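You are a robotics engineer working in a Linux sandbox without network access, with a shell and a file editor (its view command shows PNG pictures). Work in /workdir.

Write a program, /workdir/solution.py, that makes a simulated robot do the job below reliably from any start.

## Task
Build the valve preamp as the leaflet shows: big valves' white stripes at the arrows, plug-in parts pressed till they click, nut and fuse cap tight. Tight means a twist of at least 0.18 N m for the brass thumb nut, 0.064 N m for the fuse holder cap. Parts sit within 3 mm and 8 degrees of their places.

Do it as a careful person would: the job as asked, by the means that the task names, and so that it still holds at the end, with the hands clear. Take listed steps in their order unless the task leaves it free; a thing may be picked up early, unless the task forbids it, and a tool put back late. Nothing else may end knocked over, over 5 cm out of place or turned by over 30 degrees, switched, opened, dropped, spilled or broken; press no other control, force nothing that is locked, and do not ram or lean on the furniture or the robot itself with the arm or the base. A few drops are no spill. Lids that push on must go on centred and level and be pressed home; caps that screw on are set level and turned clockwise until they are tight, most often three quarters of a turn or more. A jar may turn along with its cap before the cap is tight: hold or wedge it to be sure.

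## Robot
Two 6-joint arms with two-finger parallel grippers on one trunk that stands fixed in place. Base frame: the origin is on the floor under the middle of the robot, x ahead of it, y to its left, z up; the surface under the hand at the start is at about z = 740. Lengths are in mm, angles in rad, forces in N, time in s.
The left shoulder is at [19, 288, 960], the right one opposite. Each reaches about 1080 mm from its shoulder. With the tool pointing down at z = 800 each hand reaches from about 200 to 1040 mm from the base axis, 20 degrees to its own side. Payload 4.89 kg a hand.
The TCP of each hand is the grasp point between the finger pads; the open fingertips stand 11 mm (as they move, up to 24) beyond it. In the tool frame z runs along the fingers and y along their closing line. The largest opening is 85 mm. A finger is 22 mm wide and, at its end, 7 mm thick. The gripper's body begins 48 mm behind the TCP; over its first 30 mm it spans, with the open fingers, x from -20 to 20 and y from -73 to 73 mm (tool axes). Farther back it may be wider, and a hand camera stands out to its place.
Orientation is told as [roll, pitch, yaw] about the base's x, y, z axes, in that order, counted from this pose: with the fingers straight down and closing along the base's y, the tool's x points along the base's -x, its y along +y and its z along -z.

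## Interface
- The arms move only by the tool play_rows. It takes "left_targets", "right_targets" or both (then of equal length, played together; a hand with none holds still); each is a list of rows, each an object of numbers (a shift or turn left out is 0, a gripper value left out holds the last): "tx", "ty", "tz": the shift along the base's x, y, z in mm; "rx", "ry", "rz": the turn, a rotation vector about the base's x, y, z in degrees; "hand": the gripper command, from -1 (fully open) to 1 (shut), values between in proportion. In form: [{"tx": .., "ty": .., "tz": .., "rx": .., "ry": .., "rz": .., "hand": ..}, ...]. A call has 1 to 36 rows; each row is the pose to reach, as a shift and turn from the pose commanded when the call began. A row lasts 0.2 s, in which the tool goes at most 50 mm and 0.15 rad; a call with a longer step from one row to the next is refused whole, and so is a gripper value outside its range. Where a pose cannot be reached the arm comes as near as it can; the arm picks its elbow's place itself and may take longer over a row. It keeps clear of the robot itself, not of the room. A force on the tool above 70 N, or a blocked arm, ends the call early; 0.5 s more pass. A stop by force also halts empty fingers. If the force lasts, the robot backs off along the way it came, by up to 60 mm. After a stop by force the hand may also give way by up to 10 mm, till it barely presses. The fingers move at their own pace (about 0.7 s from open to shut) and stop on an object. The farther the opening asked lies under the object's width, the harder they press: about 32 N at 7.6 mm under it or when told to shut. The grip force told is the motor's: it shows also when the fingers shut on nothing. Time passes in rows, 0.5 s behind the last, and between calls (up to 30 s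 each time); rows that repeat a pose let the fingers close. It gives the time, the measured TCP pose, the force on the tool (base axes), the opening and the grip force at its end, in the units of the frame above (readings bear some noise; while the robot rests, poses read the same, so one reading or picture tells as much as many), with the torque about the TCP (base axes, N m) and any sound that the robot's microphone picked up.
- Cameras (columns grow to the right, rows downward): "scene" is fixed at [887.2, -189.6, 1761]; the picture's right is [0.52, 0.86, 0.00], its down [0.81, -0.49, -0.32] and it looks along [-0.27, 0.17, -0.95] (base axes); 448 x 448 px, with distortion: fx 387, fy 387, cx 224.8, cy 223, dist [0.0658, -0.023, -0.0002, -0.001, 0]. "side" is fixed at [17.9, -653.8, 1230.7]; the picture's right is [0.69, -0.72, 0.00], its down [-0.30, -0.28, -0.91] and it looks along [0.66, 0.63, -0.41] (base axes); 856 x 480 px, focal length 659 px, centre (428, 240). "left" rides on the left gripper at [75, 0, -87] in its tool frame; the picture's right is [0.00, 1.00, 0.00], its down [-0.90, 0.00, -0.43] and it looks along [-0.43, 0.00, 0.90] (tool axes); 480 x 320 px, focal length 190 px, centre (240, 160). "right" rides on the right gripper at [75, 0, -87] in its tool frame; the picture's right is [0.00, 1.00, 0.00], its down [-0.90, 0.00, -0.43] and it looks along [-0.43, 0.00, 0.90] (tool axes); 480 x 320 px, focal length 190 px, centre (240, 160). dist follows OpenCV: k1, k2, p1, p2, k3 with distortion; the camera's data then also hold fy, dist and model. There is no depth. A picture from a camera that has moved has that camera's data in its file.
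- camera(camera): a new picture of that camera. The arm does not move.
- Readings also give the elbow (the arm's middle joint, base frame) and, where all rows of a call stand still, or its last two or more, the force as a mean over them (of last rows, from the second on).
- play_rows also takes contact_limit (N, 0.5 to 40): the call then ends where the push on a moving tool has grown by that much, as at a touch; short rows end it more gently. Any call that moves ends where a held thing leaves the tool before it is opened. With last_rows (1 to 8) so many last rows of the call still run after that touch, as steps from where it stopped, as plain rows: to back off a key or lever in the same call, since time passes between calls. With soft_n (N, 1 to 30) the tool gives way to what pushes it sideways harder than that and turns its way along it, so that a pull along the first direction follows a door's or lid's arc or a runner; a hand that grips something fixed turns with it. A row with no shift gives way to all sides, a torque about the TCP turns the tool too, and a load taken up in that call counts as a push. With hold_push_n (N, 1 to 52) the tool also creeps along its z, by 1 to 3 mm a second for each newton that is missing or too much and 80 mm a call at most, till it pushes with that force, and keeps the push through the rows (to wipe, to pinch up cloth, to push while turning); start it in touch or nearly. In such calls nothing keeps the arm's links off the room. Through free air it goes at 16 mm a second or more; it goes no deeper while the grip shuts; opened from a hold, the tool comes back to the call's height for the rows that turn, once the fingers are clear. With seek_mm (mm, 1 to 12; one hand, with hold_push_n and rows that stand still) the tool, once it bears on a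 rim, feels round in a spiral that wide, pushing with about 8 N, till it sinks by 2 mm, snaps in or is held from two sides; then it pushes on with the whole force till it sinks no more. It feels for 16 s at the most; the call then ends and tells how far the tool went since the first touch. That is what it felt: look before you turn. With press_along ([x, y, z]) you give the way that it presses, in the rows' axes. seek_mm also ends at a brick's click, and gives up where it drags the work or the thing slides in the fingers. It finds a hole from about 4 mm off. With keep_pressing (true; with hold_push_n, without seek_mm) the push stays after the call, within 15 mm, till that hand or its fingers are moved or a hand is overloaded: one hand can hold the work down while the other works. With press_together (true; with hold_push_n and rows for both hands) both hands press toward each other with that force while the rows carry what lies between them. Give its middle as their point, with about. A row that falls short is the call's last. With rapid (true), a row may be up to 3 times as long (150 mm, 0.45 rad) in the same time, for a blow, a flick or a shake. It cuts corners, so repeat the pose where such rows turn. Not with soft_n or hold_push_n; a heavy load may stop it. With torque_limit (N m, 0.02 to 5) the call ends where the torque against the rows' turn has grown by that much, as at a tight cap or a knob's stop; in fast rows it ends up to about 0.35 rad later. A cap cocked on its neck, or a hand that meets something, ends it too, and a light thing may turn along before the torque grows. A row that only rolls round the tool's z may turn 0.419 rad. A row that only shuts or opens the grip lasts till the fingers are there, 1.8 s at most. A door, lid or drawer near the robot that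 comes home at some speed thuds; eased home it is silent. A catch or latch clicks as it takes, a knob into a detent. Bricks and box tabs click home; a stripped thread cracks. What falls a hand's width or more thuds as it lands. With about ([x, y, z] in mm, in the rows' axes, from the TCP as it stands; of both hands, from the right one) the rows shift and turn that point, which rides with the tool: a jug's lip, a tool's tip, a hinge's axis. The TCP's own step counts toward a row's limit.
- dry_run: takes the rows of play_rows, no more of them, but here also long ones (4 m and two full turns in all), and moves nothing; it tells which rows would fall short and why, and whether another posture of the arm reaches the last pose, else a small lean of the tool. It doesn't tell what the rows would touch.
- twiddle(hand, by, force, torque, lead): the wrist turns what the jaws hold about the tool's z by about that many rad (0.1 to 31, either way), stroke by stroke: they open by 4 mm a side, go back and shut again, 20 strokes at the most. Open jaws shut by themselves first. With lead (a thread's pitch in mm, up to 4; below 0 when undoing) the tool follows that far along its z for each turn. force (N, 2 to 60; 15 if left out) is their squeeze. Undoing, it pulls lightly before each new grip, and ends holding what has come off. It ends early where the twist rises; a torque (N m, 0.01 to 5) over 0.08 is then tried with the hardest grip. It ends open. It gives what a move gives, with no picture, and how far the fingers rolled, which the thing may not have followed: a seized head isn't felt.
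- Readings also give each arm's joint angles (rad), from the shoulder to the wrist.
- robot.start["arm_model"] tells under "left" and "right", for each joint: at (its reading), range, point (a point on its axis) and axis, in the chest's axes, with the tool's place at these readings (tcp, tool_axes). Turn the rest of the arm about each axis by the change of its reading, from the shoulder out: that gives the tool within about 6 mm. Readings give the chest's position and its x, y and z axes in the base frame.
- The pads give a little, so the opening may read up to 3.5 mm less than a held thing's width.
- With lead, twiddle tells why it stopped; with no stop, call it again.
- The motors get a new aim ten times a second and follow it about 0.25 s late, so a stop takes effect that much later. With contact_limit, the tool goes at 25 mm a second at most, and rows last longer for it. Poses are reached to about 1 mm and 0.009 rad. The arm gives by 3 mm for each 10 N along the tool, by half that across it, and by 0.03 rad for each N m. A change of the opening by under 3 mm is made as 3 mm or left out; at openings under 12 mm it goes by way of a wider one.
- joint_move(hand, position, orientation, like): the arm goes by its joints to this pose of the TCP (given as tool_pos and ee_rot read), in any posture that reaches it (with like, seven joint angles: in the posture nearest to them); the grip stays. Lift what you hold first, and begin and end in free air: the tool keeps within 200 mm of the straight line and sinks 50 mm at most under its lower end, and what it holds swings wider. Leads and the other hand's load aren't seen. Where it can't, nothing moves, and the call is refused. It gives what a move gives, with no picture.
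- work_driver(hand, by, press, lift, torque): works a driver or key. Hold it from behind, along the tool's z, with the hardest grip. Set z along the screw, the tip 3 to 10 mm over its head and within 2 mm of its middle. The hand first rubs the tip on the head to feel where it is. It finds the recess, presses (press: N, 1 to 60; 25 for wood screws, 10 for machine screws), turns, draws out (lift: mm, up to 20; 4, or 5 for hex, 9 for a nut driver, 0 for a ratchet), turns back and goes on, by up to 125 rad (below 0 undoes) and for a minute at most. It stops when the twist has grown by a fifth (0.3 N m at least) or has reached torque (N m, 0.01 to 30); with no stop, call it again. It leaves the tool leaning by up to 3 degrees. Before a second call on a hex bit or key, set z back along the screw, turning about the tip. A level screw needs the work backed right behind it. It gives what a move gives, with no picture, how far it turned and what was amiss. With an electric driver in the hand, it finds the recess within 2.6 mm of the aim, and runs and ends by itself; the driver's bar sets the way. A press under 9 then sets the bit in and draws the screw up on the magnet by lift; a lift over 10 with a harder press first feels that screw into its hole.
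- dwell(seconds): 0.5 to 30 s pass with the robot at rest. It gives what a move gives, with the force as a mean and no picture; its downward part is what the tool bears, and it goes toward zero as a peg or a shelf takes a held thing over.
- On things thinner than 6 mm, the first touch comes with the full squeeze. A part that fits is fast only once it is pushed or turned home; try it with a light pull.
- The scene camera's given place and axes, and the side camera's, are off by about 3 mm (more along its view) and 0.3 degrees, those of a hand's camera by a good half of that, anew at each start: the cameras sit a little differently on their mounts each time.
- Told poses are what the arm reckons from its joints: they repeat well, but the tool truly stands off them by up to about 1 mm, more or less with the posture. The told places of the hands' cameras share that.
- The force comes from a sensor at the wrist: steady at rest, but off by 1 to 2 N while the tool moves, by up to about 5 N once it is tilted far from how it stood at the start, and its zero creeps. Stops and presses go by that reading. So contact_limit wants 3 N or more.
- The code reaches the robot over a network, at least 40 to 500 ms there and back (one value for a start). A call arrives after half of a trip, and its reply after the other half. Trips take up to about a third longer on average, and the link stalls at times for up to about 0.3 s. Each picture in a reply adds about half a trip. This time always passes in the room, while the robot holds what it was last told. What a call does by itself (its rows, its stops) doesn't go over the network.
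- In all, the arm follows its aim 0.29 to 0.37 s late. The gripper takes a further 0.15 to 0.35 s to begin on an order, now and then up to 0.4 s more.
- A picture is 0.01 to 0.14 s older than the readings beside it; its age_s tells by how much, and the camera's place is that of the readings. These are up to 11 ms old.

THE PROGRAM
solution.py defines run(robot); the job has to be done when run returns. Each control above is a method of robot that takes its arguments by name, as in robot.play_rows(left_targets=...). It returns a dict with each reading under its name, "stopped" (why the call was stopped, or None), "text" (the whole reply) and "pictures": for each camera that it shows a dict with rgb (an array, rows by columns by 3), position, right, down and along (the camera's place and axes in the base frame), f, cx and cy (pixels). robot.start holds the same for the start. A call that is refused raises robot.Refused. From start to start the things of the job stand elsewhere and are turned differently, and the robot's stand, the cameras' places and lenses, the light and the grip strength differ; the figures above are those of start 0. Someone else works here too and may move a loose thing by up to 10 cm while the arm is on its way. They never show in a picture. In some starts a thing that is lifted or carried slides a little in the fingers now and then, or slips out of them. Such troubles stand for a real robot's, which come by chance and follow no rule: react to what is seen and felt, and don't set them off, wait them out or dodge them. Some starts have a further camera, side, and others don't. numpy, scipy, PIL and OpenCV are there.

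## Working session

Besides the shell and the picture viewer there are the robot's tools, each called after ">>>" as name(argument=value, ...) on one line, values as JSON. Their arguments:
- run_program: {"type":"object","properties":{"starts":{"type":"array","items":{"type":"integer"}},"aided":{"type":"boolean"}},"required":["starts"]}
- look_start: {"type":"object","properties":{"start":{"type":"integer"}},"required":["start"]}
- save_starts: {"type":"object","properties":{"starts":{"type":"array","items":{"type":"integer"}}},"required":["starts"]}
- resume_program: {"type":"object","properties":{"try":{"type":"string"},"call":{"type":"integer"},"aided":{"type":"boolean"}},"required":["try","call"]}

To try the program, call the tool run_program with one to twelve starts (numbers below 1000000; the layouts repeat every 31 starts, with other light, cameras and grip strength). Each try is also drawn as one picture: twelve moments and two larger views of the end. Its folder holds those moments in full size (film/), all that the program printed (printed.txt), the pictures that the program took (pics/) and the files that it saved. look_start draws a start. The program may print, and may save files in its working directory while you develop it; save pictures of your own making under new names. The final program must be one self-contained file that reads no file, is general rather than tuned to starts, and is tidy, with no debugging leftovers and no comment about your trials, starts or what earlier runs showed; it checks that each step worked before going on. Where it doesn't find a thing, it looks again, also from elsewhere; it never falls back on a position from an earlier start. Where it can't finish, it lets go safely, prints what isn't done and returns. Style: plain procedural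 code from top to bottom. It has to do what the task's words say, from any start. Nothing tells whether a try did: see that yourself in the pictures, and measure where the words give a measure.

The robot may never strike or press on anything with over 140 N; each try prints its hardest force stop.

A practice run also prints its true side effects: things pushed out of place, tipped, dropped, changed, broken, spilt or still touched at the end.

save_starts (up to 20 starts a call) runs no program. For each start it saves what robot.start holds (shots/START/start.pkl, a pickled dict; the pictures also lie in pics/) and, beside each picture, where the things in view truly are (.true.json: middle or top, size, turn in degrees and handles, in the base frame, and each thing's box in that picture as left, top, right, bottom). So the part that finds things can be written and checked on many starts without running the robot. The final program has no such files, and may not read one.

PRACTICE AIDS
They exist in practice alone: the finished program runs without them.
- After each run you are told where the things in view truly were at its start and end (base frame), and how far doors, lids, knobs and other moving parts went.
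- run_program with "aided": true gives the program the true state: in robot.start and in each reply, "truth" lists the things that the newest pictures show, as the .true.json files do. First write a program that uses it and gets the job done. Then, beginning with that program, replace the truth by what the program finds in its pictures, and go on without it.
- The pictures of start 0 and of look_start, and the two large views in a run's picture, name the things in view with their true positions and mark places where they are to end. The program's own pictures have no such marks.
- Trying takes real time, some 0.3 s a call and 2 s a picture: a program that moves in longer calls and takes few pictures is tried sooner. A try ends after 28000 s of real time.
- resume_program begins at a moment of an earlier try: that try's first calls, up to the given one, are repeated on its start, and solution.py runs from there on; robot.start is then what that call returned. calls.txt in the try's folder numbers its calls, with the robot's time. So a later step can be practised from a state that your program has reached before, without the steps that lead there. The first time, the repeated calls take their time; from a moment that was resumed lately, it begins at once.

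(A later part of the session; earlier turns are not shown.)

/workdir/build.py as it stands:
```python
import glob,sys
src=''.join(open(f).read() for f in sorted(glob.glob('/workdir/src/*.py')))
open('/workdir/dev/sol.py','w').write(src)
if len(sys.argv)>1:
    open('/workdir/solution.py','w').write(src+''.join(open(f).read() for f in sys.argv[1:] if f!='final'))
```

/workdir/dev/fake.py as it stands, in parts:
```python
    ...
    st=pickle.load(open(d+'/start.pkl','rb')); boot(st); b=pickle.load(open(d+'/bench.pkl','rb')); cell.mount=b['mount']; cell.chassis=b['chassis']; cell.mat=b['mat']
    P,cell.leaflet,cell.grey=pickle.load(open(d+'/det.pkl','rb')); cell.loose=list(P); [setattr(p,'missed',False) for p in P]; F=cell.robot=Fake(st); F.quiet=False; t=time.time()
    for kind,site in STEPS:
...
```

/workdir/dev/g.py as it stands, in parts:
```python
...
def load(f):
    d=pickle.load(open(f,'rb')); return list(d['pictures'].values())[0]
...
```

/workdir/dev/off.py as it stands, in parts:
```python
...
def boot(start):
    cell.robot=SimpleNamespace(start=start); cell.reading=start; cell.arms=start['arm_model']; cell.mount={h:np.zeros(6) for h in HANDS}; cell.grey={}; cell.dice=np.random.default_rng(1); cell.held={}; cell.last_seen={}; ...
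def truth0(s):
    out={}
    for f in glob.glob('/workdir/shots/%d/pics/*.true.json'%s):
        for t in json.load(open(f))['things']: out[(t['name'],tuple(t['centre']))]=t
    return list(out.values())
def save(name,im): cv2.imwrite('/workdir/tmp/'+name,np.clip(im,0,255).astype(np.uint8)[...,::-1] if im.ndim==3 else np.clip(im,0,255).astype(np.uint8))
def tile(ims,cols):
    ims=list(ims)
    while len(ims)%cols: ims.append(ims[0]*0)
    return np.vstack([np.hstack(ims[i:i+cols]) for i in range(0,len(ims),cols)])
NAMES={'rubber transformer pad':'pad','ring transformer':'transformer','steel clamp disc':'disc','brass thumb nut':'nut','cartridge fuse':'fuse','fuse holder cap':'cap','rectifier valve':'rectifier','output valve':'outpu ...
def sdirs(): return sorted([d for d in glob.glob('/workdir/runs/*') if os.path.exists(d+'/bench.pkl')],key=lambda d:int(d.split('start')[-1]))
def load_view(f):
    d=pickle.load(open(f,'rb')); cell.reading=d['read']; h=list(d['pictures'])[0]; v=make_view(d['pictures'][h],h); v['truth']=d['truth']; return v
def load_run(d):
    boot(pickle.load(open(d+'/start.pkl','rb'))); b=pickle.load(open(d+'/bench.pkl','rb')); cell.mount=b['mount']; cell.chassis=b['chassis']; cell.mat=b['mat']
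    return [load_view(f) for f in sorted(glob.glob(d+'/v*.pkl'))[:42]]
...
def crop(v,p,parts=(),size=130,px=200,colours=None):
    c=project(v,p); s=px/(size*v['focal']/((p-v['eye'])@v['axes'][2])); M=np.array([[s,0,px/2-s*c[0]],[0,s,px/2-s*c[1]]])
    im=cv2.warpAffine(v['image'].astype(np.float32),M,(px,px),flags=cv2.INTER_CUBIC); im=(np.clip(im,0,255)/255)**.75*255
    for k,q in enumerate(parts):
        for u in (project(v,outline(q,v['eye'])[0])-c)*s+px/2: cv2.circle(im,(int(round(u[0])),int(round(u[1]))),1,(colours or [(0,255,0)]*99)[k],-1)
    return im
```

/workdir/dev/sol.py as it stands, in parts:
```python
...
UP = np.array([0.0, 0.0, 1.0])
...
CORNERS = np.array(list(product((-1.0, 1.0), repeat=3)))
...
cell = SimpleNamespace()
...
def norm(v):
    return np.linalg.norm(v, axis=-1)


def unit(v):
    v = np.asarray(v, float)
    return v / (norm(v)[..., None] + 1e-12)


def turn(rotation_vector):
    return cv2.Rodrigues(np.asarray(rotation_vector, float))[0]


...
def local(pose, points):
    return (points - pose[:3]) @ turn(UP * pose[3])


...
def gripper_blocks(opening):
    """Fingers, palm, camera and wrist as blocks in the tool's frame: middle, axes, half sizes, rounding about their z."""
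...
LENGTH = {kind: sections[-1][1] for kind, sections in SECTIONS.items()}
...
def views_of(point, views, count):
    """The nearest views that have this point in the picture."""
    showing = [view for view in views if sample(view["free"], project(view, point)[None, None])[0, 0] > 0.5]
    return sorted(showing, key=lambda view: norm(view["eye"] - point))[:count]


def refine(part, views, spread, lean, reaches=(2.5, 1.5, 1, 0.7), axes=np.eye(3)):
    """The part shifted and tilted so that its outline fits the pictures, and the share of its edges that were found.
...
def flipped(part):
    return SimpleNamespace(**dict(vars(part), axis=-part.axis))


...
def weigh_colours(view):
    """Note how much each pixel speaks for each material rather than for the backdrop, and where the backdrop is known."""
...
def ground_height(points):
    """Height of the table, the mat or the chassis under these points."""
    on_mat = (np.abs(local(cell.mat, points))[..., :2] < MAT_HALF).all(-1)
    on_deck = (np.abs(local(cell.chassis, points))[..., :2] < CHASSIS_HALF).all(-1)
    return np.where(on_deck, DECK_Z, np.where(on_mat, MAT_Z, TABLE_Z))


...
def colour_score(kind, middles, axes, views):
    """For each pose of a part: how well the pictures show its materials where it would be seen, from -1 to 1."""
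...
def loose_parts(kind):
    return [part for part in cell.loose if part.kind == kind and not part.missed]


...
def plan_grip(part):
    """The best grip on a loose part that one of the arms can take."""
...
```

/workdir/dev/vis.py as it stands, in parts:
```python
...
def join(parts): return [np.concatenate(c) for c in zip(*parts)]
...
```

```bash
cd /workdir && grep -E "cont|wrap|^\[" runs/013_start62/log.txt | grep -v contact | cut -c1-150; cat >> dev/off.py <<'E'
def load_cell(d,n):
    boot(pickle.load(open('/workdir/runs/%s/start.pkl'%d,'rb'))); vars(cell).update(pickle.load(open('/workdir/runs/%s/cell%04d.pkl'%(d,n),'rb')))
def V(d,*ns): return [load_view('/workdir/runs/%s/v%04d.pkl'%(d,n)) for n in ns]
np.set_printoptions(precision=2,suppress=True,linewidth=170)
E
cat > dev/t13.py <<'E'
from off import *
load_cell('012_start62',701); sol.park=lambda h:None; sol.can_reach=lambda h,p:True
p=loose_parts('knob')[0]; g=plan_grip(p); print(p.middle,p.axis,g.position,g.rot,g.room,g.opening,local(cell.mat,p.middle))
b=gripper_blocks(g.opening); tips=np.concatenate([middle + CORNERS * half @ axes.T for middle, axes, half, _ in b[:2]]) @ g.rot.T + g.position
print(np.c_[local(cell.mat,tips),ground_height(tips)][tips[:,2]<770])
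E
cd dev; python3 t13.py
```

```text
[ 18.50653678   9.91216986 108.5182064  118.20119314  89.89707806
1 170 cont left hand would fall short: row 4, 5, 6, 7, 8 (row 4: joint 6 at its end (1 is at the shoulder); short by 2.0 mm and 0.314 rad; another pos
1 170 wrap left hand would fall short: row 4, 5, 6, 7, 8 (row 4: joint 6 at its end (1 is at the shoulder); short by 2.0 mm and 0.314 rad; another pos
1 200 cont left hand would fall short: row 3, 4, 5, 6, 7, 8 (row 3: joint 6 at its end (1 is at the shoulder); short by 1.0 mm and 0.157 rad; another 
1 200 wrap left hand would fall short: row 3, 4, 5, 6, 7, 8 (row 3: joint 6 at its end (1 is at the shoulder); short by 1.0 mm and 0.157 rad; another 
1 240 cont left hand would fall short: row 3, 4, 5, 6, 7, 8 (row 3: joint 6 at its end (1 is at the shoulder); short by 2.0 mm and 0.401 rad; another 
1 240 wrap left hand would fall short: row 3, 4, 5, 6 (row 3: joint 6 at its end (1 is at the shoulder); short by 2.0 mm and 0.401 rad; another postur
-1 170 cont every row is in reach
-1 170 wrap every row is in reach
-1 200 cont every row is in reach
-1 200 wrap left hand would fall short: row 8 (row 8: joint 6 at its end (1 is at the shoulder); short by 1.0 mm and 1.641 rad; another posture of the
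-1 240 cont every row is in reach
-1 240 wrap left hand would fall short: row 7, 8 (row 7: joint 6 at its end (1 is at the shoulder); short by 1.0 mm and 1.466 rad; another posture of 
[444.2   27.13 753.58] [-0.99 -0.14  0.06] [457.88  33.12 771.63] [[-0.99 -0.15 -0.03]
 [-0.14  0.97 -0.21]
 [ 0.06 -0.21 -0.98]] 7 43 [ -39.34 -184.39    4.77]
[[ -20.97 -157.52    4.84  749.  ]
 [ -14.   -156.53    6.34  749.  ]
 [ -18.17 -179.3     6.2   740.  ]
 [ -11.19 -178.31    7.7   740.  ]
 [ -69.59 -164.44   -5.58  740.  ]
 [ -62.62 -163.45   -4.08  740.  ]
 [ -66.78 -186.22   -4.21  740.  ]
 [ -59.81 -185.22   -2.72  740.  ]]
```

```bash
cd /workdir && free -m | head -2; grep -h -o "heard: [a-z ,]*" runs/012_*/log.txt | sort | uniq -c; grep -A1 -E "roll \{'torque_limit': 0.26|twiddle" runs/012_start6[24]/log.txt | cut -c18-220; cat > dev/t14.py <<'E'
from off import *
load_cell('012_start63',553); p=loose_parts('capacitor')[0]; W=V('012_start63',542,544,546); [weigh_colours(v) for v in W]
for q in (p,flipped(p)):
    f,fo=refine(q,W,[3]*3,.15); print(f.middle,f.axis,fo,colour_score(q.kind,f.middle[None],f.axis[None],W))
ims=[crop(v,p.middle,size=80,px=240) for v in W]+[crop(v,p.middle,[p],size=80,px=240) for v in W[:1]]
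import glob
ns=[int(f[-8:-4]) for f in sorted(glob.glob('/workdir/runs/012_start63/v05[78]*.pkl'))]; print(ns)
for n in ns[-5:-1]:
    v=V('012_start63',n)[0]; ims.append(crop(v,np.array([470,-60,1002]),size=100,px=240))
save('a.png',tile(ims,4))
E
cd dev; python3 t14.py
```

```text
               total        used        free      shared  buff/cache   available
Mem:            3984         366        3597          13         249        3618
     38 heard: snap
      1 heard: thud
log.txt:212  tighten/tighten_nut/roll {'torque_limit': 0.26} t 371.8 real 659  
log.txt-      l [706.3, 92.1, 857.1] [0.014, 0.009, 1.419] F [-0.2, -0.4, -0.1] T [0.03, -0.04, 0.04] w 25.5 36.5

log.txt:219  tighten/tighten_nut/roll {'torque_limit': 0.26} t 390.4 real 711  
log.txt-      l [706.2, 92.1, 857.3] [0.005, 0.008, 1.417] F [-0.1, -0.2, 0.0] T [0.01, -0.04, 0.05] w 23.9 37.0

log.txt:226  tighten/tighten_nut/roll {'torque_limit': 0.26} t 410.9 real 776  
log.txt-      l [706.3, 91.9, 857.1] [0.005, 0.009, 1.426] F [-0.1, -0.6, 0.4] T [0.16, -0.06, 0.12] w 23.7 36.6

log.txt:233  tighten/tighten_nut/roll {'torque_limit': 0.26} t 425.5 real 816 STOP stopped in row 15 (left hand): the torque grew by the amount asked 
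log.txt-      l [706.2, 91.7, 857.0] [0.01, 0.005, 2.027] F [-0.5, -0.4, 0.3] T [0.02, -0.01, -0.17] w 23.9 36.5

log.txt:305 twiddle install/tighten/tighten_cap {'hand': 'right', 'by': 14, 'force': 15, 'torque': 0.085, 'lead': 1.0} t 589.2 real 1055  ['fingers rolled: 13.998', 'strokes: 5']
log.txt-      r [622.5, 109.9, 841.8] [-0.01, 0.002, -1.291] F [-0.4, 0.0, -0.5] T [0.0, -0.03, -0.01] w 34.8 0.1
log.txt:306 twiddle install/tighten/tighten_cap {'hand': 'right', 'by': 14, 'force': 15, 'torque': 0.085, 'lead': 1.0} t 625.2 real 1123 STOP the twist at the wrist rose to the torque asked for ['fingers
log.txt-      r [622.4, 109.5, 840.5] [0.005, 0.012, 0.983] F [-0.7, 0.0, -0.5] T [-0.02, -0.07, -0.02] w 34.3 0.0

log.txt:224  tighten/tighten_nut/roll {'torque_limit': 0.26} t 358.7 real 692  
log.txt-      l [781.3, -0.7, 857.0] [-0.03, -0.023, 1.326] F [-0.5, 0.3, 0.2] T [-0.04, -0.07, 0.05] w 25.3 35.6

log.txt:231  tighten/tighten_nut/roll {'torque_limit': 0.26} t 376.0 real 750  
log.txt-      l [781.5, -0.7, 857.3] [-0.028, -0.012, 1.335] F [1.6, 0.6, 3.0] T [-0.14, 0.26, 0.03] w 24.0 36.2

log.txt:238  tighten/tighten_nut/roll {'torque_limit': 0.26} t 392.4 real 789 STOP stopped in row 22 (left hand): the torque grew by the amount asked 
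log.txt-      l [781.8, -0.7, 857.1] [-0.021, 0.012, 1.735] F [0.3, 0.0, -0.4] T [-0.02, -0.01, -0.16] w 25.9 36.0

log.txt:306 twiddle install/tighten/tighten_cap {'hand': 'left', 'by': 14, 'force': 15, 'torque': 0.085, 'lead': 1.0} t 533.9 real 1016  ['fingers rolled: 13.998', 'strokes: 5']
log.txt-      l [736.8, 72.4, 843.3] [0.011, -0.003, -2.17] F [-0.4, -0.3, -0.2] T [0.05, -0.04, 0.0] w 34.4 0.0
log.txt:307 twiddle install/tighten/tighten_cap {'hand': 'left', 'by': 14, 'force': 15, 'torque': 0.085, 'lead': 1.0} t 569.8 real 1085 STOP the twist at the wrist rose to the torque asked for ['fingers 
log.txt-      l [737.1, 73.3, 842.9] [-0.012, -0.01, -0.789] F [-0.2, 0.0, -0.3] T [0.01, -0.02, -0.01] w 33.6 0.1
[634.77 271.43 751.01] [-1.    0.04  0.01] 0.5890270335266545 [0.86]
[635.61 271.42 751.13] [ 1.   -0.03  0.05] 0.5783078578656802 [0.81]
[572, 580, 582, 584, 586]
```

View /workdir/tmp/a.png

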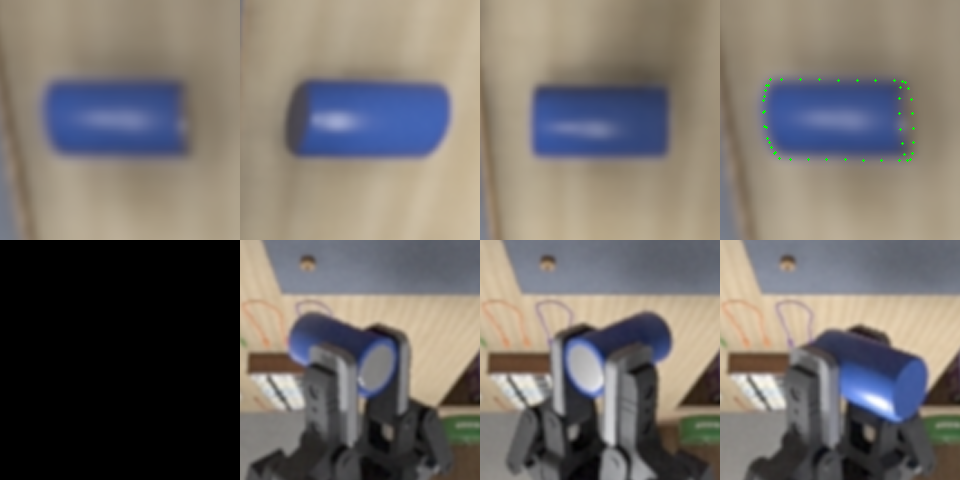

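```bash
cd /workdir && grep -B6 -A3 "heard: thud" runs/012_*/log.txt | cut -c6-200; awk '/#### install nut/{f=1} /#### install fuse/{f=0} f' runs/012_start64/log.txt | grep -A1 -E "tighten_nut/roll \{|take_upright/shift" | grep -v "^--" | sed 's/tighten\/tighten_nut//; s/stopped in//; s/(left hand): the torque grew by the amount asked//' | cut -c1-130
```

```text
012_start63/log.txt-621  put_back/travel/move  t 1113.7 real 1768  ['right hand out of reach, approached as far as the arm can: row 10 (row 10: joint 3 at its end (1 is at the shoulder); short by
012_start63/log.txt-      r [674.6, 230.7, 939.2] [-0.003, 0.004, 0.279] F [-0.5, -0.1, -0.3] T [0.0, -0.11, -0.02] w 24.8 28.2
012_start63/log.txt-622  put_back/travel/move  t 1114.9 real 1769  ['right hand out of reach, approached as far as the arm can: row 1 (row 1: joint 3 at its end (1 is at the shoulder); short by 2
012_start63/log.txt-      r [678.4, 233.5, 929.9] [0.005, 0.0, 0.295] F [-0.3, 0.5, -0.3] T [-0.1, -0.07, -0.01] w 24.8 28.2
012_start63/log.txt-623  run/put_back/shift_by {'contact_limit': 5} t 1117.0 real 1771  ['right hand out of reach, approached as far as the arm can: row 2 (row 2: joint 3 at its end (1 is at the 
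012_start63/log.txt-      r [682.5, 238.8, 908.5] [0.007, -0.005, 0.304] F [0.0, 0.5, -0.1] T [-0.09, -0.03, -0.01] w 24.8 27.5
012_start63/log.txt:624  put_back/let_go/set_grip  t 1118.6 real 1773  ['heard: thud']
012_start63/log.txt-      r [682.4, 238.7, 908.5] [0.007, -0.004, 0.304] F [-0.1, 0.5, 0.1] T [-0.09, -0.05, -0.02] w 38.5 0.0
012_start63/log.txt-625  put_back/let_go/shift_by  t 1119.9 real 1774  ['right hand out of reach, approached as far as the arm can: row 1 (row 1: joint 3 at its end (1 is at the shoulder); short 
012_start63/log.txt-      r [681.9, 237.5, 919.8] [0.004, -0.014, 0.304] F [-0.1, 0.5, -1.3] T [-0.08, -0.03, -0.02] w 38.5 0.1
187  tighten_nut/take_upright/shift_by {'contact_limit': 5} t 265.6 real 500  
      l [781.5, -0.8, 870.7] [-0.003, -0.002, 2.339] F [-0.4, 0.0, 0.2] T [0.0, -0.05, 0.0] w 37.6 0.0
189  /roll {'hold_push_n': 3, 'torque_limit': 0.1} t 271.3 real 517  
      l [782.5, 0.9, 870.2] [0.0, 0.009, -2.862] F [-0.1, 5.5, 2.3] T [-0.1, -0.03, 0.02] w 24.0 35.6
194  /roll {'hold_push_n': 3, 'torque_limit': 0.1} t 284.1 real 542  
      l [782.7, 1.0, 867.8] [0.0, 0.018, -2.866] F [-0.8, 5.9, 3.3] T [-0.12, -0.2, 0.03] w 25.9 35.3
199  /roll {'hold_push_n': 3, 'torque_limit': 0.1} t 296.9 real 564  
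      l [782.1, 0.4, 864.4] [-0.003, 0.024, -2.868] F [0.0, 3.1, 0.5] T [-0.11, -0.25, 0.02] w 24.0 35.4
204  /roll {'hold_push_n': 3, 'torque_limit': 0.1} t 309.1 real 585  
      l [782.2, 0.3, 862.8] [-0.002, 0.026, -2.868] F [0.4, 6.3, 1.5] T [-0.21, -0.09, 0.02] w 25.6 36.0
209  /roll {'hold_push_n': 3, 'torque_limit': 0.1} t 322.0 real 608  
      l [781.1, -0.0, 860.5] [-0.005, 0.032, -2.869] F [-4.8, 5.9, 2.4] T [-0.2, -0.09, 0.03] w 24.0 35.6
214  /roll {'hold_push_n': 3, 'torque_limit': 0.1} t 333.9 real 630  
      l [782.2, 0.2, 857.4] [0.0, 0.037, -2.871] F [0.1, 5.0, 1.8] T [-0.22, -0.08, 0.02] w 25.3 36.1
219  /roll {'hold_push_n': 3, 'torque_limit': 0.1} t 345.1 real 654 STOP  row 6  
      l [780.8, -0.3, 856.8] [0.0, -0.035, 0.393] F [-1.8, 0.5, 1.7] T [0.02, -0.11, -0.03] w 25.6 35.8
224  /roll {'torque_limit': 0.26} t 358.7 real 692  
      l [781.3, -0.7, 857.0] [-0.03, -0.023, 1.326] F [-0.5, 0.3, 0.2] T [-0.04, -0.07, 0.05] w 25.3 35.6
226  /roll {'hold_push_n': 3, 'torque_limit': 0.1} t 361.8 real 706 STOP  row 5  
      l [780.1, 0.2, 856.9] [0.012, -0.024, -0.197] F [-3.1, 0.8, 1.2] T [0.06, 0.07, -0.08] w 24.3 35.7
231  /roll {'torque_limit': 0.26} t 376.0 real 750  
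      l [781.5, -0.7, 857.3] [-0.028, -0.012, 1.335] F [1.6, 0.6, 3.0] T [-0.14, 0.26, 0.03] w 24.0 36.2
233  /roll {'hold_push_n': 3, 'torque_limit': 0.1} t 378.8 real 763 STOP  row 5  
      l [780.8, -0.2, 857.0] [-0.002, -0.024, 0.304] F [0.6, 0.4, 0.5] T [0.3, -0.05, -0.04] w 24.0 35.3
238  /roll {'torque_limit': 0.26} t 392.4 real 789 STOP  row 22  
      l [781.8, -0.7, 857.1] [-0.021, 0.012, 1.735] F [0.3, 0.0, -0.4] T [-0.02, -0.01, -0.16] w 25.9 36.0
```

```bash
cd /workdir
cat > dev/t15.py <<'E'
from off import *
ims=[]; hard=[]
for d in sdirs():
    P=pickle.load(open(d+'/det.pkl','rb'))[0]; L=[p for p in P if p.axis[2]<.8 and p.kind in('cap','shield','small','knob','capacitor')]
    if not L and d[-2:] not in('80','81'): continue
    W=load_run(d)
    for p in L:
        for sg in (1,-1):
            C=views_of(p.middle,W,30); v=max(C,key=lambda v:sg*unit(v['eye']-p.middle)@p.axis/norm(v['eye']-p.middle)**1.5)
            im=crop(v,p.middle,size=LENGTH[p.kind]+22,px=100); cv2.putText(im,d[-2:]+p.kind[:3]+'+-'[sg<0],(1,10),0,.35,(255,0,0)); ims.append((p.kind,im))
    if d[-2:] in('80','81'):
        c=np.array({'80':[680,-125,765],'81':[547,-158,765]}[d[-2:]]); hard+=[crop(v,c,size=220,px=300) for v in views_of(c,W,2)]
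ims=[im for k,im in sorted(ims,key=lambda a:a[0])]
save('a.png',np.vstack([tile(ims,12),np.hstack(hard)]))
E
cd dev; python3 t15.py
```

```text
(no output)
```

View /workdir/tmp/a.png

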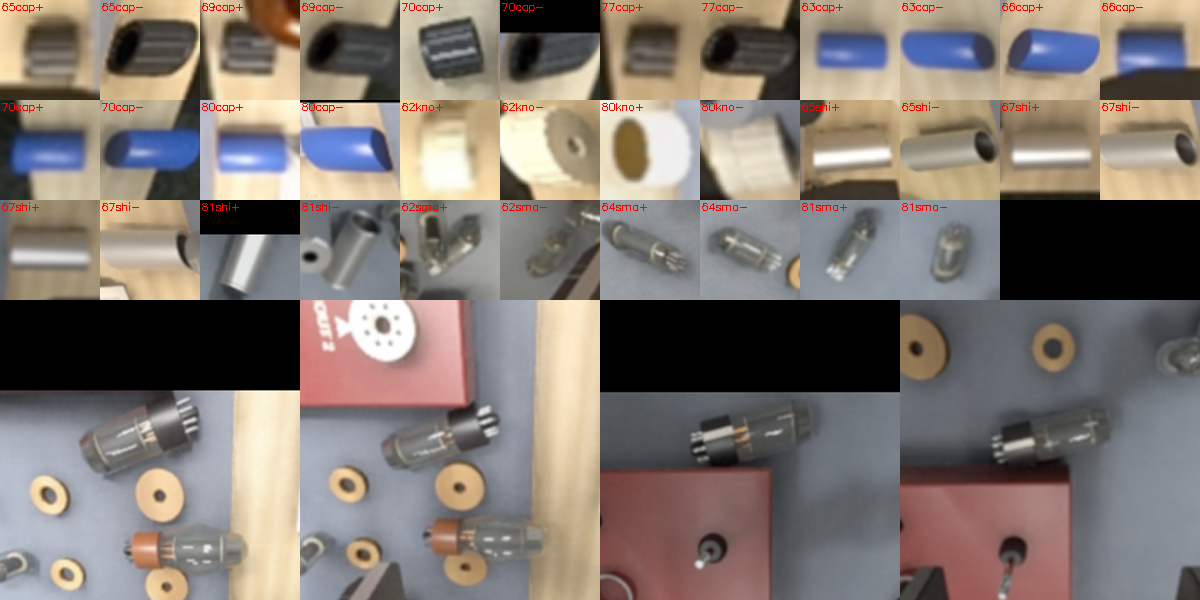

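```bash
cd /workdir && cat > dev/t16.py <<'E'
from off import *
for d in sdirs():
    boot(pickle.load(open(d+'/start.pkl','rb'))); b=pickle.load(open(d+'/bench.pkl','rb')); cell.chassis=b['chassis']; cell.mat=b['mat']
    P=pickle.load(open(d+'/det.pkl','rb'))[0]; txt=''
    for p in P:
        m=local(cell.mat,p.middle); a=p.axis@turn(UP*cell.mat[3])
        if p.axis[2]<.9 and (m[0]>370 or m[1]<-150): txt+=' %s%s%s'%(p.kind[:4],m.round().astype(int).tolist(),a.round(2).tolist())
    print(d[-2:],int(d[-2:])%31,txt)
print()
for s in range(31):
    T=truth0(s); txt=''
    if any(int(d[-2:])%31==s for d in sdirs()): continue
    print(s,' '.join('%s:%d'%(NAMES[t['name']][:4],t['tilt']) for t in T if t['name'] in NAMES and t['tilt']>3))
E
cd dev; python3 t16.py; grep TRUTH ../runs/011_start85/log.txt | cut -c1-150 | head -5
```

```text
62 0  knob[-39, -185, 6][0.1, -0.99, 0.1]
63 1  outp[425, 147, 14][-0.98, -0.21, 0.02]
64 2  outp[406, 94, 14][-0.18, -0.98, -0.04]
65 3  cap[-21, -182, 2][-0.01, -0.99, 0.14]
66 4  outp[379, 140, 14][0.92, -0.39, -0.03]
67 5 
68 6 
69 7  tran[-42, -161, 13][0.06, -0.44, 0.89] outp[397, 209, 5][0.81, 0.58, -0.03] cap[17, -194, 1][-0.09, -0.99, 0.09]
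70 8  capa[-155, -203, 4][0.01, -1.0, 0.07] cap[20, -185, 2][0.2, -0.97, 0.14]
71 9 
72 10 
75 13  outp[377, 225, 6][0.78, 0.63, -0.04] knob[-120, -174, 5][0.0, -0.44, 0.9]
77 15  outp[381, 45, 14][0.55, -0.84, -0.04] cap[10, -192, 2][-0.13, -0.98, 0.16]
80 18  knob[91, -173, 7][-0.11, -0.69, 0.71]
81 19 
85 23  outp[406, 142, 13][0.57, -0.82, -0.07]

11 rect:85 smal:90 capa:90
12 rect:83 outp:92
14 rect:84 outp:91 outp:107
16 rect:85 outp:99 outp:90
17 outp:92
20 rect:84 outp:91
21 rect:73 outp:90
22 rect:85 outp:91
24 rect:84 outp:90 capa:90 capa:90
25 rect:100 outp:91 outp:91
26 rect:84 outp:91
27 rect:77 outp:91 outp:91
28 rect:84 outp:91 capa:90
29 rect:85 outp:92 outp:89
30 rect:85 outp:91 outp:92
TRUTH [([650.0, -120.0, 785.0], 108.0, 0), ([617.0, -311.0, 764.0], -58.0, 91)]
TRUTH [([650.0, -120.0, 785.0], 108.0, 0), ([627.0, -331.0, 763.0], -1.0, 96)]
TRUTH [([650.0, -120.0, 785.0], 108.0, 0), ([-7742.0, 732.0, -60001.0], 163.0, 91)]
TRUTH [([650.0, -120.0, 785.0], 108.0, 0), ([-7742.0, 732.0, -60001.0], 163.0, 91)]
TRUTH [([650.0, -120.0, 785.0], 108.0, 0), ([-7742.0, 732.0, -60001.0], 163.0, 91)]
```

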